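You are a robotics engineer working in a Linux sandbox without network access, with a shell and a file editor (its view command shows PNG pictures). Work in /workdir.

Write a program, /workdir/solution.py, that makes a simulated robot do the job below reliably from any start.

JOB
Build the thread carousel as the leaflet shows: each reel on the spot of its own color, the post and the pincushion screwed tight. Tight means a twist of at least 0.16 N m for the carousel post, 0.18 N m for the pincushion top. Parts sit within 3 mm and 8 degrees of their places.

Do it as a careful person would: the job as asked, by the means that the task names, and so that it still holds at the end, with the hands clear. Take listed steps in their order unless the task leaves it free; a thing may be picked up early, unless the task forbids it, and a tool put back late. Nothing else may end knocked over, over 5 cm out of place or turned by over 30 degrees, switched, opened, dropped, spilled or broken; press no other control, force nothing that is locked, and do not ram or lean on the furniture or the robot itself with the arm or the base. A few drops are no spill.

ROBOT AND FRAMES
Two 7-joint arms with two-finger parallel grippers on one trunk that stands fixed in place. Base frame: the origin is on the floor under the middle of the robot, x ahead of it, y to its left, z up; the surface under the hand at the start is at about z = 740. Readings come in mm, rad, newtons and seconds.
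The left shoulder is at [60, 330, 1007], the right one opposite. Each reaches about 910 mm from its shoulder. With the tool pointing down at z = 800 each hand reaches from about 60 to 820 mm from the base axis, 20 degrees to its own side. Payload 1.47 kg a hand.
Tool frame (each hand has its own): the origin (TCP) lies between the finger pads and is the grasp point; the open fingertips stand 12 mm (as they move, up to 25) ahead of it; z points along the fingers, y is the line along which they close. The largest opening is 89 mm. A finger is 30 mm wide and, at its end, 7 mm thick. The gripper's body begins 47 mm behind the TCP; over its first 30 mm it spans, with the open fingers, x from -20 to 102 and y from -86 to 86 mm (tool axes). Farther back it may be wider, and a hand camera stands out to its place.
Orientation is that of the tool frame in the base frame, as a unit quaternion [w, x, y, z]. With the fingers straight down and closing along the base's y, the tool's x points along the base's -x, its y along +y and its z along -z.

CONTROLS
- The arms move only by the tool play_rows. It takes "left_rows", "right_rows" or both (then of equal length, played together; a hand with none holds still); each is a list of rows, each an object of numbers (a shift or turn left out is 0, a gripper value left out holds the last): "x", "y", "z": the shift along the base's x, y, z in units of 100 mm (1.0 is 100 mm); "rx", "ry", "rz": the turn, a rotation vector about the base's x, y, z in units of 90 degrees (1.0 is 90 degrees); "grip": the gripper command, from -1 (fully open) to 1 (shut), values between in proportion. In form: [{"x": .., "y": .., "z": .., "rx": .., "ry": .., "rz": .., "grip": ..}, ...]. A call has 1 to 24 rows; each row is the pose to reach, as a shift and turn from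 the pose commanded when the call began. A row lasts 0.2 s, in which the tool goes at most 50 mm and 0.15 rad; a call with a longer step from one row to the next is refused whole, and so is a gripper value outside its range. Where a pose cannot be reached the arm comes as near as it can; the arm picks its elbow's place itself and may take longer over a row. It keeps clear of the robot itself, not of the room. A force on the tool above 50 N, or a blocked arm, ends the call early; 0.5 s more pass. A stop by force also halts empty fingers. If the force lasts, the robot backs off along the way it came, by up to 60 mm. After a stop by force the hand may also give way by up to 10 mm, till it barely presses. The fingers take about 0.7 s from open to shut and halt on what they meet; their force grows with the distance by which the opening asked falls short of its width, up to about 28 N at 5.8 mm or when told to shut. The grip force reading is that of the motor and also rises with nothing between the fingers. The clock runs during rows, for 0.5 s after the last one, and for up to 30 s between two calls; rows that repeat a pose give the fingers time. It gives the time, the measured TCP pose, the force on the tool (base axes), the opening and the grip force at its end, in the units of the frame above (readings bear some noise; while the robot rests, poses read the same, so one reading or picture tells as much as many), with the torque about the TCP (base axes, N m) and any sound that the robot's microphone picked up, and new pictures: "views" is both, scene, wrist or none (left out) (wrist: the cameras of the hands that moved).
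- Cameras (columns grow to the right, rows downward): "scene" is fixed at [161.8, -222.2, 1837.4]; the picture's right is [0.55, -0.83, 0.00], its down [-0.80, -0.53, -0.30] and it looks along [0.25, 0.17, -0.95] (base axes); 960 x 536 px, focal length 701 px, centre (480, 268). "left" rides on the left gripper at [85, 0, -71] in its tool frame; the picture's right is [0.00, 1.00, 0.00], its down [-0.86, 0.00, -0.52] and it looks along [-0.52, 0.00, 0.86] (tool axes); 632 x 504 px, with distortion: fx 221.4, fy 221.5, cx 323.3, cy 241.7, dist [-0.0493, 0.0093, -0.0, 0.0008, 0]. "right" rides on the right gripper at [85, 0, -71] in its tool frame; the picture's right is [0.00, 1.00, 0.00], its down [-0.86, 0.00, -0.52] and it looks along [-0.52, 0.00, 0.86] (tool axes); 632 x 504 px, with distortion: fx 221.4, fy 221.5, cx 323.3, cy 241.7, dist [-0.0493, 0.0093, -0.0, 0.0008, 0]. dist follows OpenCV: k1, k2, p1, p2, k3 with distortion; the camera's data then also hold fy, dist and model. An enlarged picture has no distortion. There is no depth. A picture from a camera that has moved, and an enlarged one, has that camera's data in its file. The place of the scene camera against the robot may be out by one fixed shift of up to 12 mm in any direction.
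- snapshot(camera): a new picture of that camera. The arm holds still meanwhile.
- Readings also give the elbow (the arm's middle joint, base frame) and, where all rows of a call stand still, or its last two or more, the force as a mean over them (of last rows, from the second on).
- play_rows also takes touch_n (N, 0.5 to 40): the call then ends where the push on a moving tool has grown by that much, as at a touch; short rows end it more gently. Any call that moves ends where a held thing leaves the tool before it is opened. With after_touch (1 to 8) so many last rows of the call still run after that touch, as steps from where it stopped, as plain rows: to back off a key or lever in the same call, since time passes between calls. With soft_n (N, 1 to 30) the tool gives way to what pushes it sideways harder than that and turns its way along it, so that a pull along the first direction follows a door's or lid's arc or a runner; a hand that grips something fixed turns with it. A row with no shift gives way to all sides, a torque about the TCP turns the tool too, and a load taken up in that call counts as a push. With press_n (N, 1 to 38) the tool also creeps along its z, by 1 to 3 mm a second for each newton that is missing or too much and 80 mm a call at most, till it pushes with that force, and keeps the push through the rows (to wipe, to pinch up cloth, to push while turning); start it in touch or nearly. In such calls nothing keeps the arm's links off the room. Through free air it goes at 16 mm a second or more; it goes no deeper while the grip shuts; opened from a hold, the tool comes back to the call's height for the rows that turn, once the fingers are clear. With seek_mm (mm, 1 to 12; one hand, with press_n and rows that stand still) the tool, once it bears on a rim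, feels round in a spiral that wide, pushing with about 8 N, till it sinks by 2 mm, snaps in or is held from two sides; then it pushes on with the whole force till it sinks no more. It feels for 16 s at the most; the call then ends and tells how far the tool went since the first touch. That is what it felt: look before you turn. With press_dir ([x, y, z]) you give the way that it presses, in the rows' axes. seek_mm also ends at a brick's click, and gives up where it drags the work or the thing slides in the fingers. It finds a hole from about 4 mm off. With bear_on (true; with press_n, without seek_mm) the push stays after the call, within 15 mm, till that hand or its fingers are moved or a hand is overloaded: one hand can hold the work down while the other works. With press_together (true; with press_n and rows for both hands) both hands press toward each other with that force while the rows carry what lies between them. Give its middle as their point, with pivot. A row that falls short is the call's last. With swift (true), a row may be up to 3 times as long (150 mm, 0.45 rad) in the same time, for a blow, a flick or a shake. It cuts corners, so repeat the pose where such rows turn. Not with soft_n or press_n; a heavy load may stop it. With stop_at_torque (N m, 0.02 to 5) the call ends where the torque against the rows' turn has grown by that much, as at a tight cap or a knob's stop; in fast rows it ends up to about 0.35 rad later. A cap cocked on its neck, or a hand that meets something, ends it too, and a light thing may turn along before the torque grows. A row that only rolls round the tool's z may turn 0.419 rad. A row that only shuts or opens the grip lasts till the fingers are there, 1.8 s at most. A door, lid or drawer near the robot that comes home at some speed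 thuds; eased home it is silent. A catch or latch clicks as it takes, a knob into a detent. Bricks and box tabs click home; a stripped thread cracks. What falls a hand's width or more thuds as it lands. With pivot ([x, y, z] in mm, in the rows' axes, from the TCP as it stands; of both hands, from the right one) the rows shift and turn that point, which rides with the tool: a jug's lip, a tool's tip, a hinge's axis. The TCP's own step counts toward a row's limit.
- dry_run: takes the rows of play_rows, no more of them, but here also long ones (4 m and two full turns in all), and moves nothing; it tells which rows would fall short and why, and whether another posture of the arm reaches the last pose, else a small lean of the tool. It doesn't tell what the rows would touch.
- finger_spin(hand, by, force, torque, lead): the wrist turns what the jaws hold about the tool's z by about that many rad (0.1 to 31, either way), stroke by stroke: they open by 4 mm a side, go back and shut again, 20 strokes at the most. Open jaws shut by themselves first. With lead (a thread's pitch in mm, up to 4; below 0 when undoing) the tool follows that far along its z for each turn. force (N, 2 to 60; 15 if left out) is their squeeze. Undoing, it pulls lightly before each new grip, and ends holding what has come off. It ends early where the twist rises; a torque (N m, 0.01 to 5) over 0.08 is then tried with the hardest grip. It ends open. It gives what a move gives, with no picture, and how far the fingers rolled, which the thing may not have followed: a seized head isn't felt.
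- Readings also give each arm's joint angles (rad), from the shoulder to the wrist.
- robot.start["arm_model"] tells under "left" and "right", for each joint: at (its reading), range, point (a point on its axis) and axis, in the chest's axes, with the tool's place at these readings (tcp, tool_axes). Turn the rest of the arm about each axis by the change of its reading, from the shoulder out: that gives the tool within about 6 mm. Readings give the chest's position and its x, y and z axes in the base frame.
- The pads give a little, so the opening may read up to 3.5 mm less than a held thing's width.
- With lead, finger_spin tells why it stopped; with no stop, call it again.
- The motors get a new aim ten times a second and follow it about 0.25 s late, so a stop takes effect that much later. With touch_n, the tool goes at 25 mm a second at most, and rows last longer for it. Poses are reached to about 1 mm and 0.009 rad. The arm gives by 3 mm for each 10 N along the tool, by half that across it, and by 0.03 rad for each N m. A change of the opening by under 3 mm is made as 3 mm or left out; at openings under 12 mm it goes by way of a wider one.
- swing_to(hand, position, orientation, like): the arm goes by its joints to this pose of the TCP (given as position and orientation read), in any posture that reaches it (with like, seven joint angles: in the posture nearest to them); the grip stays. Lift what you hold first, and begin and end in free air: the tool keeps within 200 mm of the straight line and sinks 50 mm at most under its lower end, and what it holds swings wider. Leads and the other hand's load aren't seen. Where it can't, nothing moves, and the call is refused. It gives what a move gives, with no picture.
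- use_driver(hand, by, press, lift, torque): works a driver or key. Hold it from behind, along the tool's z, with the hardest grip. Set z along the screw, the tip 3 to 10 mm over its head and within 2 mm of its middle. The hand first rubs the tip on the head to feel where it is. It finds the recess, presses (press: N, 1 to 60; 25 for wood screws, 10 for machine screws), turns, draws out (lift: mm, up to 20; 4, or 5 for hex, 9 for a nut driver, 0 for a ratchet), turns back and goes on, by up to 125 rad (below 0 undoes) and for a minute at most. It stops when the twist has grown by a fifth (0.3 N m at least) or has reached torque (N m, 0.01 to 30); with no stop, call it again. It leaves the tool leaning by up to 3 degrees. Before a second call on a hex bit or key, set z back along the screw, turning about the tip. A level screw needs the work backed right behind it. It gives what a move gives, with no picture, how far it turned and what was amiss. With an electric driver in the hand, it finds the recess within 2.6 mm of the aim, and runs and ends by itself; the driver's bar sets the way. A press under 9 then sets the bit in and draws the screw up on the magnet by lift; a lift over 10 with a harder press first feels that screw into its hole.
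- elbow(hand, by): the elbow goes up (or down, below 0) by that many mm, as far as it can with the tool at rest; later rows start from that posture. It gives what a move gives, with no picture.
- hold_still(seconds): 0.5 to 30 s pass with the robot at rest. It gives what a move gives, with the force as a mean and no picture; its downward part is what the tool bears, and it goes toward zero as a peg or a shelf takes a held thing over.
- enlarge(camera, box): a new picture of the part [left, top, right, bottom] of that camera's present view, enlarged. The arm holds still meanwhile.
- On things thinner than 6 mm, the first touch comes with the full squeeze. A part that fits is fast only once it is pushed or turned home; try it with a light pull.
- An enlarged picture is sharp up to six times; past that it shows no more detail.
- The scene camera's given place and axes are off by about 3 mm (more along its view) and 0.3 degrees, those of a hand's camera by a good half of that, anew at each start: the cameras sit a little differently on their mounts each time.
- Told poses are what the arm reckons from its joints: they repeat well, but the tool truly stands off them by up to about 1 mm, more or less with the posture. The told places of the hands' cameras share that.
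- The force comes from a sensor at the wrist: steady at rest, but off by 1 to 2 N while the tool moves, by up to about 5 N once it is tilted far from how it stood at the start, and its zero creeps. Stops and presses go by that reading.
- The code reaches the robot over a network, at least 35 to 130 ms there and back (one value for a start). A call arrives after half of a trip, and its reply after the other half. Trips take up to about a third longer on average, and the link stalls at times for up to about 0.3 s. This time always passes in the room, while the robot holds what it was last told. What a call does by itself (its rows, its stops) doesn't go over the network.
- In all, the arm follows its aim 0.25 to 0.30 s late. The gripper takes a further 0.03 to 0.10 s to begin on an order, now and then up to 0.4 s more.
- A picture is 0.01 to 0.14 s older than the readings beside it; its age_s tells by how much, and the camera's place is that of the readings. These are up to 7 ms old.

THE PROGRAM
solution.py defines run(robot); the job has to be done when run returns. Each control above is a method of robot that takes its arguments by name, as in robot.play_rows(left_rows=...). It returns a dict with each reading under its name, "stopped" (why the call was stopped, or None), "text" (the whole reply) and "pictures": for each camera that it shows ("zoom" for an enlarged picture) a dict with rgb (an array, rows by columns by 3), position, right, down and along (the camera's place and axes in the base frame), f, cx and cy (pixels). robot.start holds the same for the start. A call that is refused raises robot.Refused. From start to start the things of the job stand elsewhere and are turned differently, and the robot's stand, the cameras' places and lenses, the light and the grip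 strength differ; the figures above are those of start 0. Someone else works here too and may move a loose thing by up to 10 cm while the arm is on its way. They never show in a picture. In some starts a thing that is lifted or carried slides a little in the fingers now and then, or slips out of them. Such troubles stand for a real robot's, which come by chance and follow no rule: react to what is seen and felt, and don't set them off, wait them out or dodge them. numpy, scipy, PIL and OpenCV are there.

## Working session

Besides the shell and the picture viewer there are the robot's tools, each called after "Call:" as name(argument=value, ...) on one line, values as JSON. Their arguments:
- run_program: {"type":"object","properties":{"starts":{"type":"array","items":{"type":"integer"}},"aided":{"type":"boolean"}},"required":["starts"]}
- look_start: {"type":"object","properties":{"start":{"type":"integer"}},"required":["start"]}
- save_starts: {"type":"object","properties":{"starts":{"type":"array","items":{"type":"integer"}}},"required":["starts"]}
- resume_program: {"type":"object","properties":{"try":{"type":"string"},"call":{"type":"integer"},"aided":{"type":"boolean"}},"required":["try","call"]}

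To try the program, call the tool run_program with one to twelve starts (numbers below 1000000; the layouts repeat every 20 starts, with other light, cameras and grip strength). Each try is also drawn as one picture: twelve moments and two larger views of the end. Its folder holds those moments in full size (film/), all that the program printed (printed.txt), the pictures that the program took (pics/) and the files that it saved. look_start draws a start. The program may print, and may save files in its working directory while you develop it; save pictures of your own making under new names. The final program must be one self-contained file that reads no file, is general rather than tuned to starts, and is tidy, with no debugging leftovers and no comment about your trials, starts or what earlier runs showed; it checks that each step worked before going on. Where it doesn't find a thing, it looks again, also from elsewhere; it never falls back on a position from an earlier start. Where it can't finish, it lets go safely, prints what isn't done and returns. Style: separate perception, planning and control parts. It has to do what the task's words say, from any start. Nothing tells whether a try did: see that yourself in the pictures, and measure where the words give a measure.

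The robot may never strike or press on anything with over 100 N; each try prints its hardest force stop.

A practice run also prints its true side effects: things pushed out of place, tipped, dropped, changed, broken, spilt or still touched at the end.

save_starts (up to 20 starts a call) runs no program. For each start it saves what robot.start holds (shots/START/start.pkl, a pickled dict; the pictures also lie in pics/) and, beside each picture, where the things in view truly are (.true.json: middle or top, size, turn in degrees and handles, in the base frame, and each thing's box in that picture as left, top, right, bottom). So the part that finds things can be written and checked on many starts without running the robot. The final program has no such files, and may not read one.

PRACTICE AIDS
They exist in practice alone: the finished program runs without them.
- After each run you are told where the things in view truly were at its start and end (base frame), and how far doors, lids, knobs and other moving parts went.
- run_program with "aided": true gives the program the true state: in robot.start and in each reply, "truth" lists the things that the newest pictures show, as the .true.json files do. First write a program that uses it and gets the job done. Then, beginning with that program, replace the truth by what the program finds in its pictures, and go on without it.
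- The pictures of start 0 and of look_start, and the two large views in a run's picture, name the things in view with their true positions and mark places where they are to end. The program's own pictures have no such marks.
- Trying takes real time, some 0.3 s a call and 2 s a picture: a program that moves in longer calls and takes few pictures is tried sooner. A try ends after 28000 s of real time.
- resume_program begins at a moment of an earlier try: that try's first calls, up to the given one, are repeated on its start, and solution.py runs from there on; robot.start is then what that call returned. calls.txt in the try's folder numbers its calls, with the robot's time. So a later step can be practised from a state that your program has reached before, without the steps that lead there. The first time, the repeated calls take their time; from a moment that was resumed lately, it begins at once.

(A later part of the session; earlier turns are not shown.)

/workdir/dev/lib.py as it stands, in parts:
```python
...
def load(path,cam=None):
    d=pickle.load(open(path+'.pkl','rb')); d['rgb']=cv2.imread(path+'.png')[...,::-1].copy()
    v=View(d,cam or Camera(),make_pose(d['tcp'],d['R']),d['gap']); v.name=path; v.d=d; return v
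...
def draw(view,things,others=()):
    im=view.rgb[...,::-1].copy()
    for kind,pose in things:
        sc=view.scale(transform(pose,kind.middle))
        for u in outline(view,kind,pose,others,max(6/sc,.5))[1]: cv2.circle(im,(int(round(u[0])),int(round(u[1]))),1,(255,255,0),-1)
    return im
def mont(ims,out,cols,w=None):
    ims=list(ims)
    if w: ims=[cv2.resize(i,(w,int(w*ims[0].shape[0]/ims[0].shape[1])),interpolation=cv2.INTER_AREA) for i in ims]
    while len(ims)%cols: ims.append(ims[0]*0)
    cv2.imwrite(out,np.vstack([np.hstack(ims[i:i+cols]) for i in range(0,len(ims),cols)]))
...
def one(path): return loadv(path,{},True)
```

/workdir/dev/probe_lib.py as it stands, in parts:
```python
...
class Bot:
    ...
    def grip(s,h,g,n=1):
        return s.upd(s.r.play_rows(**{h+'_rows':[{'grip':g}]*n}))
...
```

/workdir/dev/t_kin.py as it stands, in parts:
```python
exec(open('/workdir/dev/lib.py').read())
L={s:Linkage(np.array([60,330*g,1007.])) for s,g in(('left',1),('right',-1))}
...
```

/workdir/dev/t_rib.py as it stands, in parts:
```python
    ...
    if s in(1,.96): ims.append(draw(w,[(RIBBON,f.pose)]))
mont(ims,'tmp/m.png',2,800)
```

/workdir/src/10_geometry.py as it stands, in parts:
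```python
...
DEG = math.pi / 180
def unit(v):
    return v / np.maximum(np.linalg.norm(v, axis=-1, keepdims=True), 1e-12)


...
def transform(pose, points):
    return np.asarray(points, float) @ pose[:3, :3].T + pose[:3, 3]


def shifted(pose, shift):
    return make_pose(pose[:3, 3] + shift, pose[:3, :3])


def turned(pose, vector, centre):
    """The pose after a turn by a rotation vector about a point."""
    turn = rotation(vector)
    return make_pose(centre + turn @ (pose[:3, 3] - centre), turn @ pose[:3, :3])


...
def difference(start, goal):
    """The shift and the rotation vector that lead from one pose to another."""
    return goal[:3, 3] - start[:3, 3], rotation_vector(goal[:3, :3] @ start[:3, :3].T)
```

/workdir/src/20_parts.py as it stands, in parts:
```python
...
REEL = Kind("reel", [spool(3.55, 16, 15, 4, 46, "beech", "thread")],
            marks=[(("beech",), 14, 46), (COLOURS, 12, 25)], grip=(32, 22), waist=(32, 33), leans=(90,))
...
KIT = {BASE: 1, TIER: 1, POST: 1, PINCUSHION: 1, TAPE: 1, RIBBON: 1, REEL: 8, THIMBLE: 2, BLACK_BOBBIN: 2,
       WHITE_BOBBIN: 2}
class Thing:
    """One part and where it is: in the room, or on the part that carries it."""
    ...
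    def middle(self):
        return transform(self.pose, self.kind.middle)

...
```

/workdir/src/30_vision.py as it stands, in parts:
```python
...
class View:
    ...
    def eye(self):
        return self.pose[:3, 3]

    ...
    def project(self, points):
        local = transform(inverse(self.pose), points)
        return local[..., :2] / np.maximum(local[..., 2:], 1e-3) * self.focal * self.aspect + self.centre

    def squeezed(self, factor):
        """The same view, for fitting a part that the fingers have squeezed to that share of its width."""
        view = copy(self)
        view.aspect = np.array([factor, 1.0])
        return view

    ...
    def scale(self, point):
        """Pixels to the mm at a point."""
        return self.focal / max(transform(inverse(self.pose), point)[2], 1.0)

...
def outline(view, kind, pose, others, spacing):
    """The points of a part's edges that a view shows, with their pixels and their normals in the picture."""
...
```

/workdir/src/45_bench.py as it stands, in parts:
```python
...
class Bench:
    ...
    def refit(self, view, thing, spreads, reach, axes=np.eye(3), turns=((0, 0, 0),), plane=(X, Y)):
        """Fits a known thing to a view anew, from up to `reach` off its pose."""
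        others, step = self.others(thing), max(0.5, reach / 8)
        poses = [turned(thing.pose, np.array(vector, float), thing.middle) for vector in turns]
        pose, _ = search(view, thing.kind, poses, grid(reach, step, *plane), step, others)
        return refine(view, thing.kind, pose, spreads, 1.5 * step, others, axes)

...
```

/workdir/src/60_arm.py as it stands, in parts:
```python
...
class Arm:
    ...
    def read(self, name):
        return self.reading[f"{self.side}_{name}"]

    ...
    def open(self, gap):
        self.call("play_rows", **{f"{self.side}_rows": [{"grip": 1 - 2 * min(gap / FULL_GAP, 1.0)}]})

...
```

```bash
cd /workdir && cat > dev/t_hold.py <<'E'
exec(open('/workdir/dev/lib.py').read())
def held(v): 
    n,c,p,_=[t for t in v.d['things'] if t[3]=='Arm'][0]
    return next(k for k in KIT if k.name==n),p
if __name__=='__main__':
    ims=[]
    for f in sys.argv[1:]:
        v=one('runs/'+f); k,p=held(v)
        im=draw(v,[(k,p)]); cv2.putText(im,f,(5,20),0,.7,(0,0,255),2); ims.append(im)
    mont(ims,'tmp/m.png',3,640)
E
python dev/t_hold.py 019_start3/v076 019_start0/v099 019_start4/v081 019_start4/v106 019_start5/v088 019_start3/v136
```

```text
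(no output)
```

View /workdir/tmp/m.png

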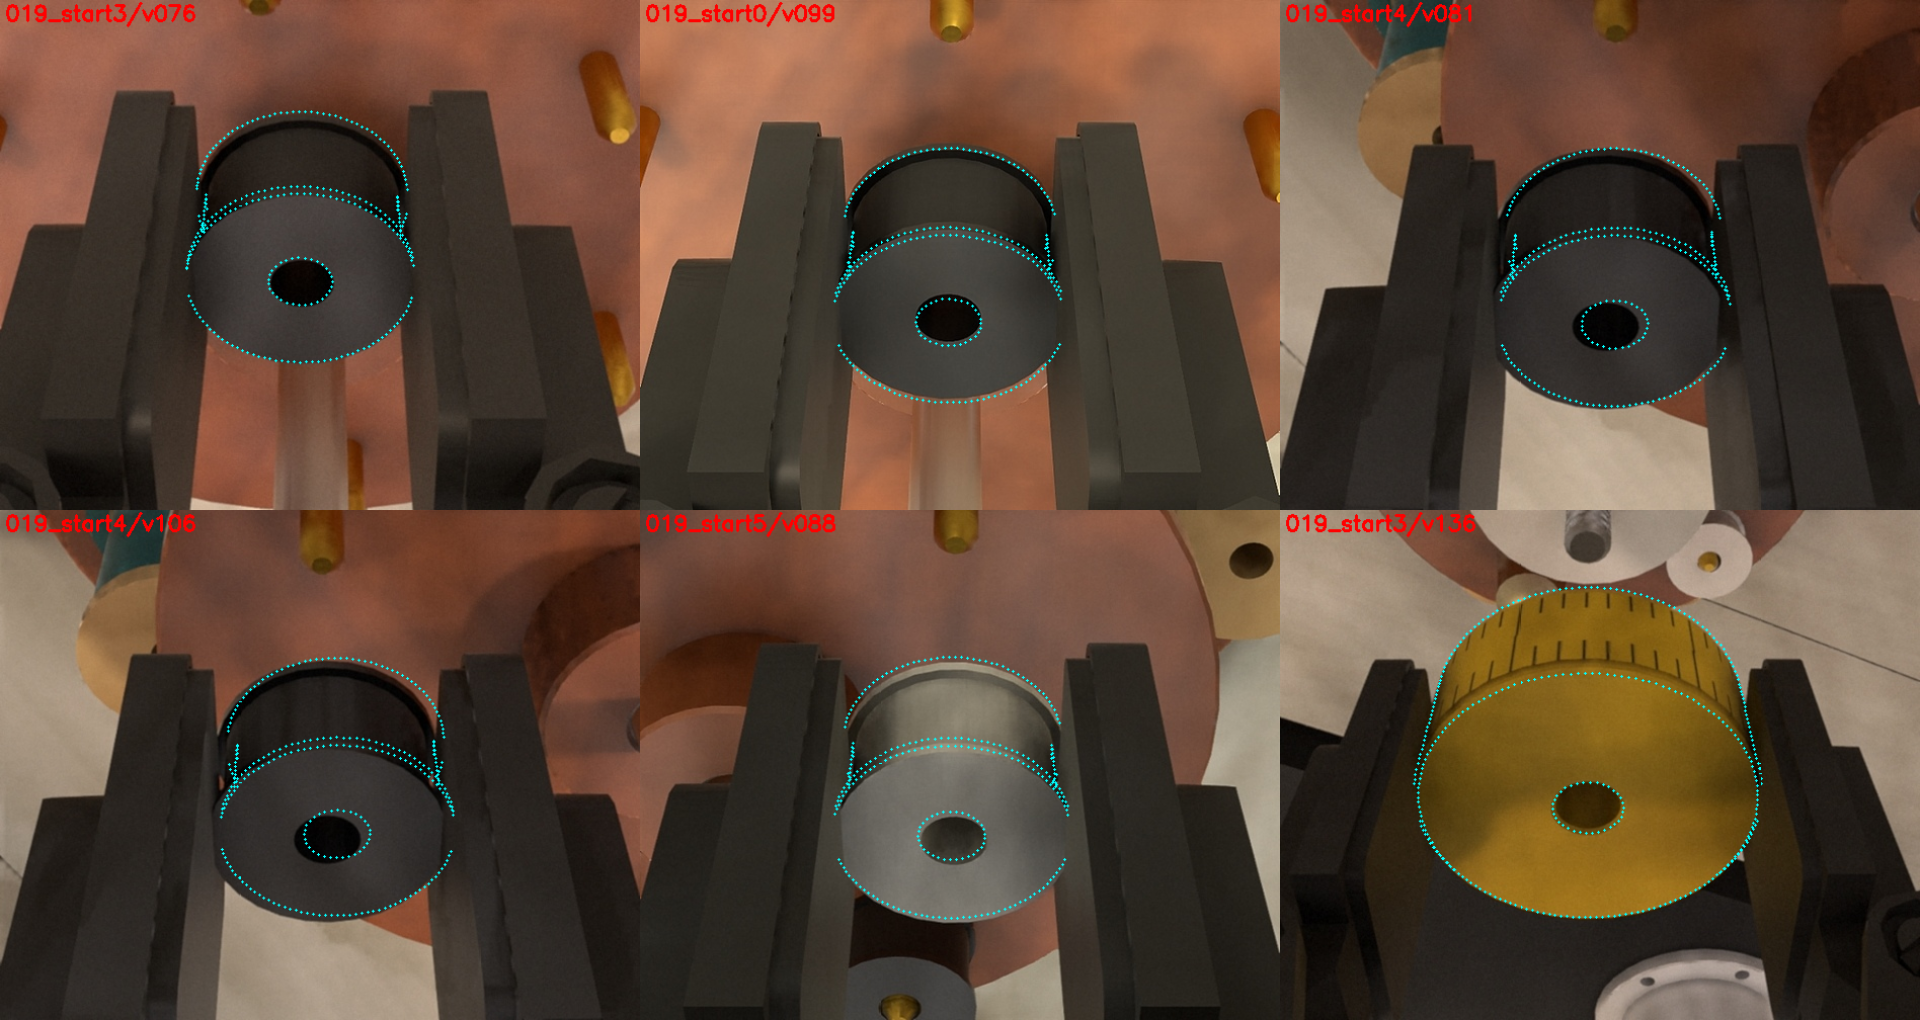

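```bash
cd /workdir && python - <<'E'
import json,glob
d=json.load(open(glob.glob('shots/6/pics/*scene.true.json')[0]))
print({k:v for k,v in d.items() if k!='things'})
for t in d['things'][:16]: print(t)
E
grep -E "STEP|held|pick" runs/019_start4/printed.txt | head -36 | cut -c1-150
```

```text
{'time_s': 0.0}
{'name': 'quilting thread reel', 'centre': [462.0, 274.0, 763.0], 'size': [32.0, 30.0, 46.0], 'yaw': 21.0, 'tilt': 0, 'foot_top_z': [740.0, 786.0], 'box': [352, 352, 373, 374]}
{'name': 'quilting thread reel', 'centre': [371.0, 253.0, 763.0], 'size': [32.0, 30.0, 46.0], 'yaw': 75.0, 'tilt': 0, 'foot_top_z': [740.0, 786.0], 'box': [395, 376, 414, 398]}
{'name': 'quilting thread reel', 'centre': [419.0, 374.0, 763.0], 'size': [32.0, 30.0, 46.0], 'yaw': -131.0, 'tilt': 0, 'foot_top_z': [740.0, 786.0], 'box': [329, 407, 351, 428]}
{'name': 'quilting thread reel', 'centre': [238.0, 60.0, 763.0], 'size': [32.0, 30.0, 46.0], 'yaw': 130.0, 'tilt': 0, 'foot_top_z': [740.0, 786.0], 'box': [517, 349, 535, 372]}
{'name': 'quilting thread reel', 'centre': [589.0, 195.0, 763.0], 'size': [32.0, 30.0, 46.0], 'yaw': 101.0, 'tilt': 0, 'foot_top_z': [740.0, 786.0], 'box': [336, 280, 354, 303]}
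{'name': 'quilting thread reel', 'centre': [467.0, 201.0, 763.0], 'size': [32.0, 30.0, 46.0], 'yaw': 134.0, 'tilt': 0, 'foot_top_z': [740.0, 786.0], 'box': [378, 333, 395, 346]}
{'name': 'quilting thread reel', 'centre': [403.0, 453.0, 763.0], 'size': [32.0, 30.0, 46.0], 'yaw': -88.0, 'tilt': 0, 'foot_top_z': [740.0, 786.0], 'box': [303, 445, 326, 467]}
{'name': 'quilting thread reel', 'centre': [578.0, 468.0, 763.0], 'size': [32.0, 30.0, 46.0], 'yaw': 74.0, 'tilt': 0, 'foot_top_z': [740.0, 786.0], 'box': [232, 386, 257, 408]}
{'name': 'upper tier', 'centre': [490.0, -143.0, 751.0], 'size': [120.0, 118.0, 22.0], 'yaw': -100.0, 'tilt': 0, 'foot_top_z': [740.0, 762.0], 'box': [470, 186, 528, 239]}
{'name': 'brass thimble', 'centre': [339.0, -147.0, 751.0], 'size': [19.0, 18.0, 22.0], 'yaw': 177.0, 'tilt': 0, 'foot_top_z': [740.0, 762.0], 'box': [550, 250, 560, 262]}
{'name': 'wound bobbin', 'centre': [385.0, -279.0, 746.0], 'size': [21.0, 20.0, 12.0], 'yaw': 33.0, 'tilt': 0, 'foot_top_z': [740.0, 752.0], 'box': [575, 194, 586, 205]}
{'name': 'wound bobbin', 'centre': [559.0, -263.0, 746.0], 'size': [21.0, 20.0, 12.0], 'yaw': 47.0, 'tilt': 0, 'foot_top_z': [740.0, 752.0], 'box': [508, 149, 518, 161]}
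{'name': 'brass thimble', 'centre': [426.0, -416.0, 751.0], 'size': [19.0, 18.0, 22.0], 'yaw': 90.0, 'tilt': 0, 'foot_top_z': [740.0, 762.0], 'box': [601, 139, 611, 151]}
{'name': 'wound bobbin', 'centre': [373.0, -85.0, 746.0], 'size': [21.0, 20.0, 12.0], 'yaw': 91.0, 'tilt': 0, 'foot_top_z': [740.0, 752.0], 'box': [517, 261, 528, 272]}
{'name': 'wound bobbin', 'centre': [640.0, -104.0, 746.0], 'size': [21.0, 20.0, 12.0], 'yaw': -30.0, 'tilt': 0, 'foot_top_z': [740.0, 752.0], 'box': [429, 175, 439, 186]}
{'name': 'ribbon roll', 'centre': [414.0, -351.0, 750.0], 'size': [52.0, 49.0, 20.0], 'yaw': -128.0, 'tilt': 0, 'foot_top_z': [740.0, 760.0], 'box': [579, 155, 605, 181]}
STEP 0 post t=87.1
  held v031 [ 0.21 -0.02 -0.4 ] [-0.    0.23 -0.01] 0.79 0.66 firm [-0.21 -0.03  0.12]
 pick post right 300 0 36
  held v034 [ 0.02 -0.05 -0.32] [-0.12 -0.12 -0.01] 0.65 0.52 firm [-0.19 -0.05 -0.  ]
STEP 1 blue reel t=220.7
 pick blue reel left 12 0 54
  held v038 [ 0.88 -1.31 -0.1 ] [-0.   -0.05 -0.  ] 0.93 0.56 firm [ 0.79 -1.31  0.  ]
STEP 2 teal reel t=247.9
 pick teal reel left 60 0 54
  held v042 [ 0.48 -0.19 -0.04] [ 0.03 -0.13  0.  ] 0.93 0.71 firm [ 0.44 -0.19  0.  ]
STEP 3 green reel t=270.9
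 pick green reel left 168 0 54
  held v046 [-1.15 -0.44 -0.86] [ 0.09 -0.17  0.  ] 0.92 0.67 SLID [-1.95 -0.43  0.  ]
STEP 4 yellow reel t=294.7
 pick yellow reel left 180 0 54
  held v050 [-0.62 -0.84 -0.83] [ 0.21 -0.18 -0.  ] 0.93 0.80 SLID [-1.41 -0.83  0.01]
STEP 5 orange reel t=320.9
 pick orange reel left 96 0 54
  held v054 [-0.6  -0.46 -0.89] [-0.19  0.25  0.01] 0.92 0.72 SLID [-1.43 -0.44  0.  ]
STEP 6 red reel t=346.2
 pick red reel left 60 0 54
  held v058 [ 1.2  -0.27 -0.35] [0.06 0.06 0.  ] 0.91 0.47 firm [ 0.87 -0.27  0.  ]
STEP 7 pink reel t=370.9
 pick pink reel left 192 0 54
  held v062 [-0.35 -0.94 -0.24] [ 0.25 -0.25  0.01] 0.90 0.60 firm [-0.57 -0.94 -0.  ]
STEP 8 purple reel t=393.5
 pick purple reel left 156 0 54
  held v066 [-1.33 -0.53 -0.33] [ 0.08 -0.34  0.  ] 0.92 0.53 SLID [-1.64 -0.52  0.  ]
STEP 9 upper tier t=418.0
 pick upper tier right 312 0 52
  held v071 [-0.66 -0.09 -0.3 ] [-0.25  0.02 -0.02] 0.88 0.72 firm [-0.93 -0.1   0.  ]
STEP 10 black bobbin t=442.9
 pick black bobbin right 264 0 43
  held v076 [-2.03 -0.55  1.69] [-0.02 -1.89 -0.01] 0.79 0.45 SLID [-0.45 -0.54 -0.  ]
STEP 11 black bobbin t=465.8
 pick black bobbin left 24 0 43
```

```bash
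cd /workdir && python dev/t_hold.py 019_start6/v033 019_start6/v080 019_start6/v127 019_start4/v046 019_start5/v056 019_start0/v201
```

```text
(no output)
```

View /workdir/tmp/m.png

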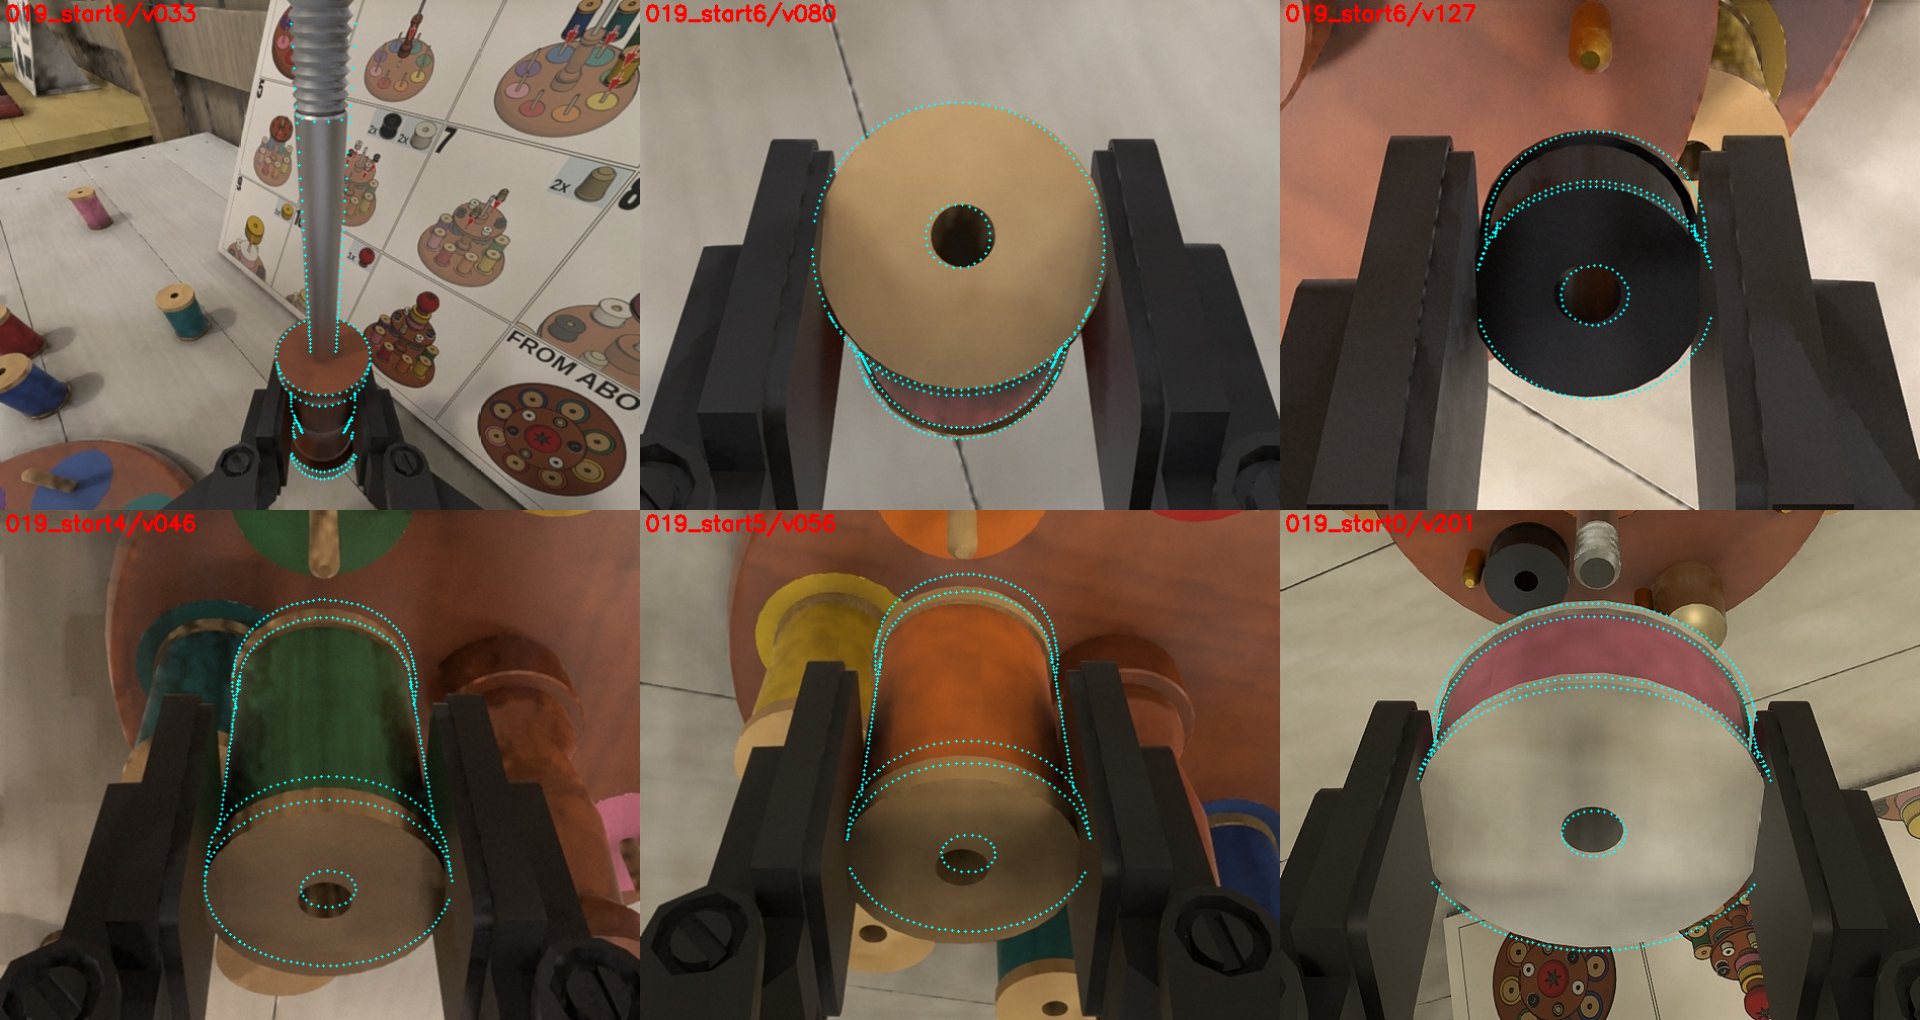

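```bash
cd /workdir && for s in 3 4 5 6; do echo == $s; grep -E "STEP|lower|SEEK|  in " runs/019_start$s/printed.txt | awk '/STEP/{s=$3" "$4; n=0} /lower|SEEK/{n++; if (s !~ /bobbin/) print s, $0}' | cut -c1-130 | head -14; done; python - <<'E'
import pickle,glob,numpy as np
for s in (0,3,4,5,6):
    a={'left':[],'right':[]}
    for f in glob.glob(f'/workdir/runs/019_start{s}/v*.pkl'):
        d=pickle.load(open(f,'rb')); a[d['side']].append(d.get('age_s',-1))
    print(s,{k:(np.min(v),np.mean(v).round(3),np.max(v)) for k,v in a.items()})
print(d.keys())
E
grep -E "settle .* reel|calibrated" runs/019_start4/printed.txt | head -18 | cut -c1-140; sed -n 150,165p runs/019_start4/calls.txt | cut -c1-150
```

```text
== 3
blue reel    lower 796.2 [477.87 -48.16 797.53] [-0.2, 1.0, 0.6]
upper tier    lower 848.3 [ 425.52 -100.04  910.03] [0.0, 0.6, -1.1]
upper tier    lower 848.3 [425.52 -99.64 903.13] [-0.2, 0.4, -1.3]
upper tier    lower 848.3 [425.42 -99.64 902.83] [-0.3, 0.4, -1.0]
upper tier    SEEK [ 424.36 -100.42  847.53] [-0.1, 0.2, -0.2] 454.7 stopped in row 2 (right hand): it sank and bears again, or is
== 4
thimble t=817.6    lower 855.6 [471.06  54.07 863.74] [0.4, -0.5, 0.8]
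thimble t=817.6    lower 855.6 [471.46  55.07 863.74] [0.4, -0.5, 0.6]
thimble t=817.6    SEEK [467.13  52.11 854.44] [0.6, -0.2, 0.9] 845.2 stopped in row 2 (right hand): it sank and bears again, or i
ribbon roll    lower 870.6 [425.52  49.83 911.1 ] [0.4, -0.4, 0.9]
ribbon roll    lower 870.6 [425.52  50.03 911.1 ] [0.3, -0.5, 0.5]
ribbon roll    SEEK [425.95  51.05 870.84] [-0.1, -0.8, 0.4] 904.0 stopped in row 2 (right hand): it sank and bears again, or is h
tape measure    lower 918.9 [424.99  50.09 921.71] [-0.3, -0.5, 0.0]
tape measure    lower 918.9 [424.99  50.09 921.71] [-0.2, -0.4, 0.0]
tape measure    SEEK [424.95  50.08 889.61] [0.2, -0.1, 1.2] 932.0 stopped in row 2 (right hand): it sank and bears again, or is h
tape measure    lower 890.6 [425.15  50.08 909.01] [-0.3, -0.1, -0.5]
== 5
upper tier    lower 848.5 [425.85 -51.16 910.68] [0.1, -1.0, -0.1]
upper tier    lower 848.5 [425.83 -51.13 910.58] [0.2, -0.9, 0.5]
upper tier    SEEK [424.69 -50.24 903.58] [0.3, -0.9, 1.0] 506.4 stopped in row 2 (right hand): it sank and bears again, or is hel
upper tier    lower 848.5 [424.67 -50.31 903.58] [0.3, -1.1, 0.9]
upper tier    SEEK [425.69 -50.39 848.48] [0.1, -1.7, 0.7] 513.9 stopped in row 2 (right hand): it sank and bears again, or is hel
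ribbon roll    lower 870.6 [425.73 -50.21 911.52] [0.0, -1.0, 0.4]
ribbon roll    lower 870.6 [425.73 -50.21 911.52] [-0.2, -0.9, 0.1]
ribbon roll    SEEK [424.67 -49.69 871.62] [0.4, -1.0, 0.0] 790.0 stopped in row 2 (right hand): it sank and bears again, or is he
tape measure    lower 918.9 [426.05 -50.64 921.44] [0.3, -0.6, -0.5]
tape measure    lower 890.6 [426.85 -50.74 910.04] [-0.2, -1.1, 0.5]
tape measure    lower 890.6 [426.85 -50.74 910.04] [-0.4, -1.2, 0.1]
tape measure    SEEK [426.86 -51.07 889.23] [0.4, -0.9, 0.6] 821.9 stopped in row 2 (right hand): it sank and bears again, or is h
== 6
0 {'left': (np.float64(0.016), np.float64(0.033), np.float64(0.049)), 'right': (np.float64(0.013), np.float64(0.03), np.float64(0.046))}
3 {'left': (np.float64(0.022), np.float64(0.039), np.float64(0.055)), 'right': (np.float64(0.023), np.float64(0.04), np.float64(0.056))}
4 {'left': (np.float64(0.014), np.float64(0.029), np.float64(0.047)), 'right': (np.float64(0.014), np.float64(0.029), np.float64(0.047))}
5 {'left': (np.float64(0.021), np.float64(0.039), np.float64(0.054)), 'right': (np.float64(0.022), np.float64(0.039), np.float64(0.054))}
6 {'left': (np.float64(0.018), np.float64(0.036), np.float64(0.051)), 'right': (np.float64(0.021), np.float64(0.038), np.float64(0.051))}
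dict_keys(['position', 'right', 'down', 'along', 'f', 'cx', 'cy', 'age_s', 'tcp', 'R', 'gap', 'q', 'side', 'time', 'correction', 'table', 'things'])
calibrated right [1.06 0.27 2.28] [ 0.   -0.04 -0.06] [425.49  49.93 739.77] 0.2
calibrated left [-1.26 -2.16 -0.11] [0.03 0.11 0.02] [424.42  50.13 740.22] 0.27
  settle blue reel v036 [265.04  35.78 740.22] [ 1.45 -1.55  0.22] 0.0 0.94 0.93
  settle blue reel v039 [476.34 102.1  764.29] [-1.07 -0.09 -0.02] -0.0 0.95 0.81
  settle teal reel v040 [230.69 125.36 740.2 ] [ 1.85 -1.06  0.2 ] 0.0 0.93 0.92
  settle teal reel v043 [499.09  49.96 764.03] [ 0.67  0.03 -0.01] 0.1 0.94 0.94
  settle green reel v044 [337.19 295.89 739.91] [ 1.25 -1.36 -0.09] -0.0 0.92 0.84
  settle green reel v047 [477.02  -2.41 764.22] [ 0.1   0.05 -0.  ] -0.0 0.92 0.89
  settle yellow reel v048 [276.98 506.93 740.08] [ 1.03 -1.42  0.08] 0.0 0.88 0.94
  settle yellow reel v051 [425.12 -23.55 764.31] [0.19 0.63 0.01] -0.0 0.92 0.94
  settle orange reel v052 [546.42 208.35 740.07] [ 0.11 -2.13  0.07] 0.0 0.85 0.91
  settle orange reel v055 [373.04  -1.94 764.49] [ 0.73  0.57 -0.  ] -0.1 0.94 0.81
  settle red reel v056 [499.36 316.03 740.2 ] [ 0.85 -2.41  0.2 ] -0.0 0.89 0.93
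  settle red reel v059 [351.17  50.04 764.23] [ 0.12 -0.37 -0.02] 0.2 0.96 0.68
  settle pink reel v060 [412.92 384.5  740.12] [-0.27 -1.25  0.12] -0.0 0.90 0.90
  settle pink reel v063 [372.87 102.21 764.26] [ 0.04 -0.44  0.01] -0.0 0.94 0.70
  settle purple reel v064 [353.8  495.83 740.23] [ 0.59 -1.4   0.23] -0.0 0.91 0.91
  settle purple reel v067 [424.97 123.59 764.55] [-0.48 -0.24 -0.  ] 0.1 0.96 0.69
150 242.1 s play_rows
151 243.6 s play_rows
152 245.7 s play_rows
153 246.7 s play_rows
154 247.9 s play_rows
155 247.9 s enlarge
156 248.2 s dry_run
157 249.2 s play_rows
158 250.2 s play_rows
159 252.2 s play_rows
160 252.2 s enlarge
161 255.0 s play_rows
162 256.3 s play_rows
163 256.6 s dry_run
164 257.9 s play_rows
165 260.9 s play_rows
```

```bash
cd /workdir && grep -h "twists" runs/019_start*/printed.txt | cut -c1-200; grep -A16 "STEP 18" runs/019_start5/printed.txt | cut -c1-220; grep -B3 -A6 "row 1 steps" runs/019_start5/printed.txt | cut -c1-250 | tail -8; grep -E "STEP|settle .*thimble|settle upper" runs/019_start3/printed.txt | tail -22 | cut -c1-120
```

```text
  twists [0.   0.12 0.19 0.2  0.22 0.21 0.27 0.27] idle -0.07 []
  twists [0.   0.22 0.14 0.16 0.27 0.3 ] idle 0.0 []
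  twists [0.   0.1  0.15 0.18 0.2  0.21 0.19 0.28 0.26] idle -0.01 []
  twists [0.   0.23 0.26 0.25 0.25 0.32 0.41] idle 0.0 []
  twists [0.   0.11 0.17 0.19 0.21 0.24 0.27 0.3 ] idle -0.02 []
  twists [0.   0.24 0.36 0.6 ] idle 0.0 []
  twists [0.   0.14 0.16 0.21 0.22 0.27 0.33] idle -0.09 []
  twists [0.   0.1  0.2  0.17 0.2  0.2  0.23 0.3  0.33] idle -0.0 []
STEP 18 pincushion t=825.0
 pick pincushion left 72 0 75.6
  settle pincushion v140 [446.33 348.99 739.8 ] [ 0.12  0.14 -0.2 ] -0.0 0.85 0.68
  grip 52.8 27.4 [-1.6, -0.4, 1.7] [1.613, -0.805, -1.693, 2.459, -1.094, 0.935, -1.159] [311.64   0.     0.5   -1.93]
  settle base v141 [425.43 -50.62 739.86] [ 0.07 -0.01 -0.14] -0.0 0.96 0.58
  settle post v142 [425.18 -50.6  763.86] [-0.24 -0.14  0.  ] 0.0 1.00 0.96
  held v143 [-0.32 -0.74 -0.28] [-0.05  0.19  0.  ] 0.69 0.62 firm [-0.57 -0.74  0.  ]
  above [-0.17 -0.69 15.04] [2.812, -0.674, -1.681, 1.765, -0.688, 1.347, -1.442] [495.46   0.     1.14  -1.91]
  in [ 0.25 -0.1   3.24] [-0.6, 0.5, -1.0] 52.8 stopped in row 4 (left hand): the force on the tool changed by as much
  stroke [425.6, -50.3, 957.7] 53.2 [-0.6, 2.7, -1.0] [0.25, -0.2, 0.03] -1.614 
  stroke [425.9, -50.2, 956.8] 52.8 [-0.7, 2.5, 1.2] [0.07, -0.11, 0.04] -1.614 
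  stroke [426.3, -50.3, 955.8] 52.8 [-2.0, 2.5, -0.1] [0.04, -0.12, 0.04] -1.611 
TROUBLE pincushion: the left arm refused: row 1 steps farther than a row can; nothing moved
stock [] v148
[]
NOT DONE []
                                                                                                                                                                                                                            
  stroke [425.6, -50.3, 957.7] 53.2 [-0.6, 2.7, -1.0] [0.25, -0.2, 0.03] -1.614 
  stroke [425.9, -50.2, 956.8] 52.8 [-0.7, 2.5, 1.2] [0.07, -0.11, 0.04] -1.614 
  stroke [426.3, -50.3, 955.8] 52.8 [-2.0, 2.5, -0.1] [0.04, -0.12, 0.04] -1.611 
TROUBLE pincushion: the left arm refused: row 1 steps farther than a row can; nothing moved
stock [] v148
[]
NOT DONE []
                                                                                                                                                                                                                                                          
STEP 10 black bobbin t=457.7
  settle upper tier v075 [ 425.03 -100.28  848.84] [-0.04 -0.29 -0.01] 1.7 0.68 0.82
STEP 10 black bobbin t=537.2
  settle upper tier v100 [ 425.96 -100.46  848.85] [ 0.96 -0.27 -0.02] 3.3 0.87 0.76
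STEP 11 black bobbin t=573.7
  settle upper tier v105 [ 425.68 -100.31  848.87] [-0.04  0.3  -0.  ] -0.5 0.89 0.87
STEP 12 white bobbin t=595.7
  settle upper tier v110 [ 425.87 -100.34  848.81] [ 0.01 -0.17 -0.01] 0.1 0.92 0.75
STEP 13 white bobbin t=618.8
  settle upper tier v115 [ 425.72 -100.35  848.86] [-0.2   0.16 -0.02] -0.1 0.87 0.89
STEP 14 thimble t=641.4
  settle thimble v118 [237.45   3.37 740.  ] [-0.18  0.42 -0.  ] 0.0 0.85 0.97
  settle upper tier v120 [ 425.45 -100.68  849.02] [ 0.16 -0.22  0.02] -0.0 0.81 0.84
  settle thimble v122 [470.31 -98.65 856.01] [-0.07 -0.62  0.  ] -0.0 0.83 0.44
STEP 15 thimble t=667.9
  settle thimble v123 [ 404.84 -452.64  739.83] [-0.1  -0.01 -0.17] -0.0 0.86 0.96
  settle upper tier v125 [ 425.75 -100.54  848.84] [-0.06  0.03 -0.  ] 0.0 0.85 0.86
  settle thimble v127 [ 381.38 -103.42  855.84] [ 0.55 -0.28 -0.  ] -0.0 0.79 0.65
STEP 16 ribbon roll t=692.1
STEP 17 tape measure t=716.0
STEP 18 pincushion t=740.9
  settle upper tier v148 [425.83 -99.75 848.99] [-0.43  1.    0.01] 0.1 0.69 0.73
```

```bash
cd /workdir && cat > dev/t_hold2.py <<'E'
import re
exec(open('/workdir/dev/t_hold.py').read().split("if __name__")[0])
B=Bench(); rng=np.random.default_rng(1)
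def firm(view,load,axes): return B.refit(view,load,(2,2,.05,.002,.002,.05),3,axes,plane=axes.T[:2])
def loose(view,load):
    axes=view.tool[:3,:3]; across=unit(np.cross(axes[:,1],load.middle-view.eye))
    return max((B.refit(view,load,(3,1,3,.02,.15,.05),6,axes,[t*axes[:,1]],(across,axes[:,1])) for t in np.arange(-4,5)*4*DEG),key=lambda f:f.edges)
res={}
for s in (0,3,4,5,6):
    last=''
    for line in open(f'runs/019_start{s}/printed.txt'):
        if line.startswith(('  held',)) and not last.startswith(('  held','  in','   ')) :
            n=line.split()[1]; v=one(f'runs/019_start{s}/{n}'); k,p=held(v)
            if k is REEL and rng.random()<.7: continue
            if k.soft: v=v.squeezed(min(v.gap/k.grip[0],1))
            t=Thing(k,p); ax=v.tool[:3,:3]; t0=time.time()
            f=firm(v,t,np.eye(3)); t.pose=f.pose; l=loose(v,t); dt=time.time()-t0
            d=lambda a,b:np.r_[((transform(b,k.middle)-transform(a,k.middle))@ax)[::2],(difference(a,b)[1]@ax)[1]/DEG]
            out=f'{s} {n} {k.name[:12]:12} firm {d(p,f.pose)[:1]} {f.edges:.2f} loose {d(f.pose,l.pose)} {l.edges:.2f}'
            u=rng.uniform(-1,1,3)*[3,3,8]; t.pose=shifted(turned(f.pose,u[2]*DEG*ax[:,1],t.middle),u[0]*ax[:,0]+u[1]*ax[:,2])
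            f2=firm(v,t,np.eye(3)); l2=loose(v,t)
            res.setdefault(k.name,[]).append(out+f' | {u.round(0)} firm {f2.edges:.2f} loose {d(f.pose,l2.pose)} {l2.edges:.2f}')
        if not line.startswith('  settle'): last=line
for k,r in res.items(): print('\n'.join(r[:9]))
print(dt)
E
timeout 560 python dev/t_hold2.py
```

```text
0 v031 post         firm [-0.15] 0.56 loose [-0.26  0.5  -0.14] 0.75 | [ 0.  3. -6.] firm 0.35 loose [-0.27  0.82  0.14] 0.71
0 v033 post         firm [-0.22] 0.64 loose [ 0.43  0.43 -0.4 ] 0.82 | [ 3. -1. -1.] firm 0.62 loose [ 0.61  0.26 -0.72] 0.80
0 v036 post         firm [-0.02] 0.70 loose [ 0.11 -0.16 -0.15] 0.69 | [ 2. -1.  1.] firm 0.52 loose [ 0.7  -2.01 -3.86] 0.56
3 v031 post         firm [-0.11] 0.71 loose [-0.29  0.33 -0.03] 0.75 | [-0.  2. -1.] firm 0.44 loose [-0.28  0.34 -0.02] 0.76
3 v034 post         firm [0.17] 0.51 loose [ 0.03 -0.03 -0.01] 0.56 | [ 1. -3.  3.] firm 0.52 loose [ 0.46 -0.66 -0.24] 0.56
4 v031 post         firm [-0.09] 0.76 loose [-0.   -0.    0.22] 0.78 | [-1.  0.  8.] firm 0.43 loose [-0.49  0.42  0.19] 0.76
4 v034 post         firm [-0.19] 0.59 loose [ 0.21 -0.3  -0.11] 0.61 | [2. 2. 4.] firm 0.42 loose [ 0.19 -0.28 -0.1 ] 0.61
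5 v031 post         firm [-0.68] 0.75 loose [ 0.06 -0.28 -0.16] 0.77 | [-1.  2. -8.] firm 0.30 loose [ 0.05 -0.28 -0.16] 0.76
5 v033 post         firm [-0.41] 0.76 loose [ 0.38 -0.33 -0.48] 0.78 | [-0. -1. -0.] firm 0.55 loose [ 0.39 -0.34 -0.5 ] 0.78
0 v065 reel         firm [-0.88] 0.81 loose [ 0.49 -0.68 -0.15] 0.91 | [ 0. -1.  5.] firm 0.59 loose [ 0.5  -0.69 -0.14] 0.91
3 v038 reel         firm [0.29] 0.86 loose [ 0.25 -0.33 -0.12] 0.86 | [2. 2. 3.] firm 0.54 loose [ 0.25 -0.33 -0.12] 0.86
3 v046 reel         firm [0.36] 0.86 loose [ 0.33 -0.45 -0.13] 0.88 | [-2.  2. -7.] firm 0.48 loose [ 0.34 -0.45 -0.12] 0.88
3 v050 reel         firm [-0.64] 0.76 loose [ 0.47 -0.67  0.01] 0.94 | [-2. -1. -3.] firm 0.53 loose [ 0.47 -0.67  0.  ] 0.94
4 v042 reel         firm [0.46] 0.92 loose [ 0.03 -0.04 -0.07] 0.93 | [ 1.  0. -7.] firm 0.56 loose [ 0.03 -0.04 -0.06] 0.91
4 v062 reel         firm [-0.53] 0.89 loose [ 0.19 -0.22 -0.19] 0.91 | [-1.  2.  0.] firm 0.62 loose [ 0.19 -0.22 -0.21] 0.91
5 v044 reel         firm [0.83] 0.91 loose [-0.17  0.22  0.03] 0.93 | [1. 2. 4.] firm 0.49 loose [-0.18  0.23  0.04] 0.92
5 v056 reel         firm [-2.38] 0.81 loose [ 0.46 -0.67 -0.15] 0.92 | [-1. -3.  7.] firm 0.36 loose [ 0.46 -0.67 -0.15] 0.93
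5 v064 reel         firm [-0.28] 0.91 loose [ 0.14 -0.15  0.02] 0.90 | [ 0.  1. -7.] firm 0.41 loose [ 0.14 -0.14  0.02] 0.91
0 v094 upper tier   firm [-0.29] 0.89 loose [-0.04  0.1  -0.1 ] 0.90 | [ 2. -1. -0.] firm 0.46 loose [-0.03  0.1  -0.09] 0.90
3 v071 upper tier   firm [-0.07] 0.60 loose [-0.1   0.55 -0.03] 0.82 | [-1. -0. -6.] firm 0.38 loose [-0.09  0.55 -0.03] 0.82
4 v071 upper tier   firm [-0.75] 0.79 loose [ 0.1  -0.28  0.05] 0.88 | [ 3. -1. -3.] firm 0.46 loose [ 0.1  -0.28  0.04] 0.89
5 v073 upper tier   firm [-0.23] 0.80 loose [-0.06  0.27 -0.06] 0.87 | [ 1.  0. -5.] firm 0.37 loose [-0.06  0.27 -0.06] 0.87
6 v096 upper tier   firm [0.22] 0.85 loose [-0.01  0.03  0.04] 0.86 | [-2.  1.  2.] firm 0.57 loose [-0.02  0.05  0.02] 0.85
0 v099 black bobbin firm [0.63] 0.73 loose [-2.46  2.18 -2.14] 0.82 | [3. 3. 4.] firm 0.38 loose [-2.61  2.34 -2.17] 0.81
0 v100 black bobbin firm [1.72] 0.56 loose [ 4.65 -6.4  -3.78] 0.88 | [ 0. -1. -5.] firm 0.49 loose [ 4.65 -6.4  -3.78] 0.88
0 v124 black bobbin firm [-0.67] 0.55 loose [-1.29  1.88 -1.76] 0.83 | [ 3.  0. -6.] firm 0.45 loose [ 0.96 -0.15  0.06] 0.79
0 v125 black bobbin firm [-0.73] 0.51 loose [ 1.98 -2.52 -3.64] 0.82 | [1. 2. 2.] firm 0.50 loose [ 1.97 -2.51 -3.65] 0.82
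0 v149 black bobbin firm [0.28] 0.77 loose [-0.2   0.2  -0.08] 0.77 | [ 3. -3.  0.] firm 0.46 loose [-0.19  0.2  -0.07] 0.77
0 v152 black bobbin firm [0.26] 0.77 loose [-0.06  0.07  0.06] 0.79 | [-0. -3.  2.] firm 0.50 loose [-0.06  0.07  0.06] 0.80
0 v176 black bobbin firm [-0.33] 0.79 loose [-0.01  0.01 -0.  ] 0.78 | [ 2.  1. -4.] firm 0.60 loose [-0.01  0.01  0.  ] 0.80
3 v076 black bobbin firm [-0.22] 0.73 loose [-2.36  2.27 -1.76] 0.84 | [ 1. -1.  4.] firm 0.58 loose [-2.25  2.17 -1.67] 0.86
3 v077 black bobbin firm [2.05] 0.38 loose [ 5.14 -7.58 -7.81] 0.81 | [ 1. -0.  6.] firm 0.40 loose [ 5.23 -7.67 -7.74] 0.81
0 v181 white bobbin firm [0.28] 0.75 loose [ 0.02 -0.02  0.02] 0.74 | [2. 0. 0.] firm 0.74 loose [ 0.02 -0.02  0.03] 0.74
0 v186 white bobbin firm [0.] 0.78 loose [-0.31  0.34 -0.02] 0.79 | [ 2. -2.  5.] firm 0.48 loose [-0.27  0.29  0.44] 0.80
3 v111 white bobbin firm [-0.1] 0.79 loose [ 0.17 -0.19  0.05] 0.79 | [-2. -1. -7.] firm 0.51 loose [ 0.17 -0.19  0.04] 0.78
3 v116 white bobbin firm [-0.05] 0.83 loose [-0.04  0.04 -0.1 ] 0.83 | [-1.  2.  3.] firm 0.56 loose [-0.05  0.05 -0.09] 0.83
4 v111 white bobbin firm [-0.5] 0.84 loose [ 0.39 -0.47 -0.05] 0.82 | [-1. -1.  7.] firm 0.48 loose [ 0.4  -0.48 -0.04] 0.82
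4 v135 white bobbin firm [-1.13] 0.86 loose [ 0.14 -0.15  0.08] 0.86 | [-2.  3.  4.] firm 0.47 loose [ 0.13 -0.14  0.06] 0.86
4 v136 white bobbin firm [0.05] 0.41 loose [-0.18 -0.85 -7.29] 0.80 | [-1.  1. -2.] firm 0.46 loose [-0.18 -0.85 -7.31] 0.80
4 v160 white bobbin firm [-0.36] 0.77 loose [ 0.25 -0.29  0.03] 0.77 | [-1.  0. -8.] firm 0.54 loose [ 0.25 -0.29  0.02] 0.77
5 v088 white bobbin firm [-0.58] 0.80 loose [ 0.14 -0.15  0.04] 0.81 | [-2. -3. -5.] firm 0.43 loose [-2.47  2.17 -2.13] 0.82
0 v191 thimble      firm [0.11] 0.95 loose [ 0.31 -0.27  0.37] 0.93 | [ 1.  2. -5.] firm 0.54 loose [ 0.31 -0.27  0.35] 0.94
0 v196 thimble      firm [-0.3] 0.96 loose [0.04 0.04 0.45] 0.97 | [ 2. -2. -7.] firm 0.61 loose [ 0.17 -0.13  0.39] 0.96
3 v121 thimble      firm [-0.67] 0.88 loose [ 0.23 -0.18  0.35] 0.90 | [-2. -1. -1.] firm 0.78 loose [ 0.19 -0.13  0.39] 0.90
3 v126 thimble      firm [0.15] 0.93 loose [ 0.05 -0.03  0.26] 0.95 | [ 1. -0.  1.] firm 0.89 loose [ 0.06 -0.04  0.24] 0.95
4 v165 thimble      firm [-0.13] 0.93 loose [-0.53  0.59  0.79] 0.93 | [-0.  3. -3.] firm 0.52 loose [-0.53  0.6   0.77] 0.92
4 v170 thimble      firm [-0.76] 0.83 loose [ 0.12 -0.13  0.44] 0.83 | [ 1. -0. -5.] firm 0.69 loose [ 0.11 -0.11  0.66] 0.85
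5 v123 thimble      firm [-0.46] 0.95 loose [ 0.32 -0.27  0.33] 0.95 | [-3. -2. -2.] firm 0.39 loose [ 0.32 -0.27  0.32] 0.94
5 v128 thimble      firm [-0.04] 0.94 loose [-0.01  0.05  0.33] 0.95 | [-2.  1. -4.] firm 0.59 loose [-0.04  0.1   0.37] 0.95
0 v201 ribbon roll  firm [0.73] 0.53 loose [ 3.23 -3.    2.2 ] 0.63 | [2. 2. 6.] firm 0.44 loose [ 2.79 -2.6   1.87] 0.64
0 v205 ribbon roll  firm [-0.5] 0.47 loose [0.31 0.06 0.79] 0.55 | [-0. -1. -8.] firm 0.34 loose [ 0.38 -0.01  0.85] 0.55
0 v229 ribbon roll  firm [-0.03] 0.50 loose [ 2.35 -2.17  1.33] 0.52 | [1. 1. 5.] firm 0.31 loose [ 2.99 -2.76  1.72] 0.56
3 v131 ribbon roll  firm [0.56] 0.52 loose [ 2.31 -2.25  1.42] 0.71 | [ 2.  1. -2.] firm 0.43 loose [ 2.33 -2.27  1.44] 0.71
4 v175 ribbon roll  firm [-0.29] 0.83 loose [ 0.15 -0.15  0.02] 0.82 | [ 2. -3. -3.] firm 0.55 loose [ 0.2  -0.2   0.05] 0.82
5 v133 ribbon roll  firm [-0.6] 0.50 loose [ 2.28 -2.11  1.09] 0.68 | [-1. -1. -6.] firm 0.35 loose [ 2.28 -2.11  1.08] 0.68
0 v237 tape measure firm [-0.49] 0.79 loose [-0.15  0.15 -0.19] 0.79 | [-1. -2.  2.] firm 0.43 loose [-0.14  0.15 -0.18] 0.79
3 v136 tape measure firm [-0.28] 0.79 loose [-0.03  0.04 -0.08] 0.81 | [-0. -1. -6.] firm 0.48 loose [-0.03  0.04 -0.1 ] 0.81
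4 v180 tape measure firm [-0.02] 0.85 loose [-0.38  0.36 -0.36] 0.90 | [ 3. -1.  6.] firm 0.35 loose [-0.35  0.35 -0.34] 0.89
5 v138 tape measure firm [0.17] 0.78 loose [-0.08  0.08 -0.17] 0.78 | [1. 1. 2.] firm 0.37 loose [-0.07  0.07 -0.17] 0.78
0 v242 pincushion   firm [0.57] 0.74 loose [-0.06  0.2   0.41] 0.68 | [ 2.  3. -6.] firm 0.26 loose [-0.12  0.24  0.32] 0.71
3 v141 pincushion   firm [0.52] 0.81 loose [-0.13  0.14 -0.09] 0.77 | [-2. -1. -3.] firm 0.57 loose [-0.14  0.15 -0.09] 0.75
4 v185 pincushion   firm [-0.05] 0.58 loose [ 0.61 -0.59 -0.21] 0.77 | [1. 2. 2.] firm 0.41 loose [ 0.6  -0.58 -0.26] 0.77
5 v143 pincushion   firm [-0.58] 0.64 loose [ 0.33 -0.33  0.31] 0.69 | [-3. -0.  3.] firm 0.41 loose [ 0.32 -0.31  0.29] 0.69
0.2797207832336426
```

```bash
cd /workdir && cat > dev/t_tmp.py <<'E'
exec(open('/workdir/dev/t_hold.py').read().split("if __name__")[0])
B=Bench(); ims=[]
for f in ('019_start3/v076','019_start3/v116','019_start3/v131','019_start5/v133'):
    v=one('runs/'+f); k,p=held(v)
    if k.soft: v=v.squeezed(min(v.gap/k.grip[0],1))
    t=Thing(k,p); fit=B.refit(v,t,(2,2,.05,.002,.002,.05),3)
    print(v.rgb.shape,v.gap)
    c=v.project(t.middle[None])[0].astype(int); r=int(v.scale(t.middle)*k.size*1.15)
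    im=np.clip((v.rgb[...,::-1]/255.)**.6*255,0,255).astype(np.uint8)
    x0,y0=max(c[0]-r,0),max(c[1]-r,0); im=cv2.resize(im[y0:y0+2*r,x0:x0+2*r],(800,800),interpolation=cv2.INTER_CUBIC)
    for u in outline(v,k,fit.pose,(),k.size/12)[1]: cv2.circle(im,tuple(((u+.5-[x0,y0])*800/(2*r)).round().astype(int)),1,(255,255,0),-1)
    ims.append(im)
mont(ims,'tmp/m.png',2)
E
python dev/t_tmp.py
```

```text
(504, 632, 3) 20.8
(504, 632, 3) 20.0
(504, 632, 3) 48.8
(504, 632, 3) 48.8
```

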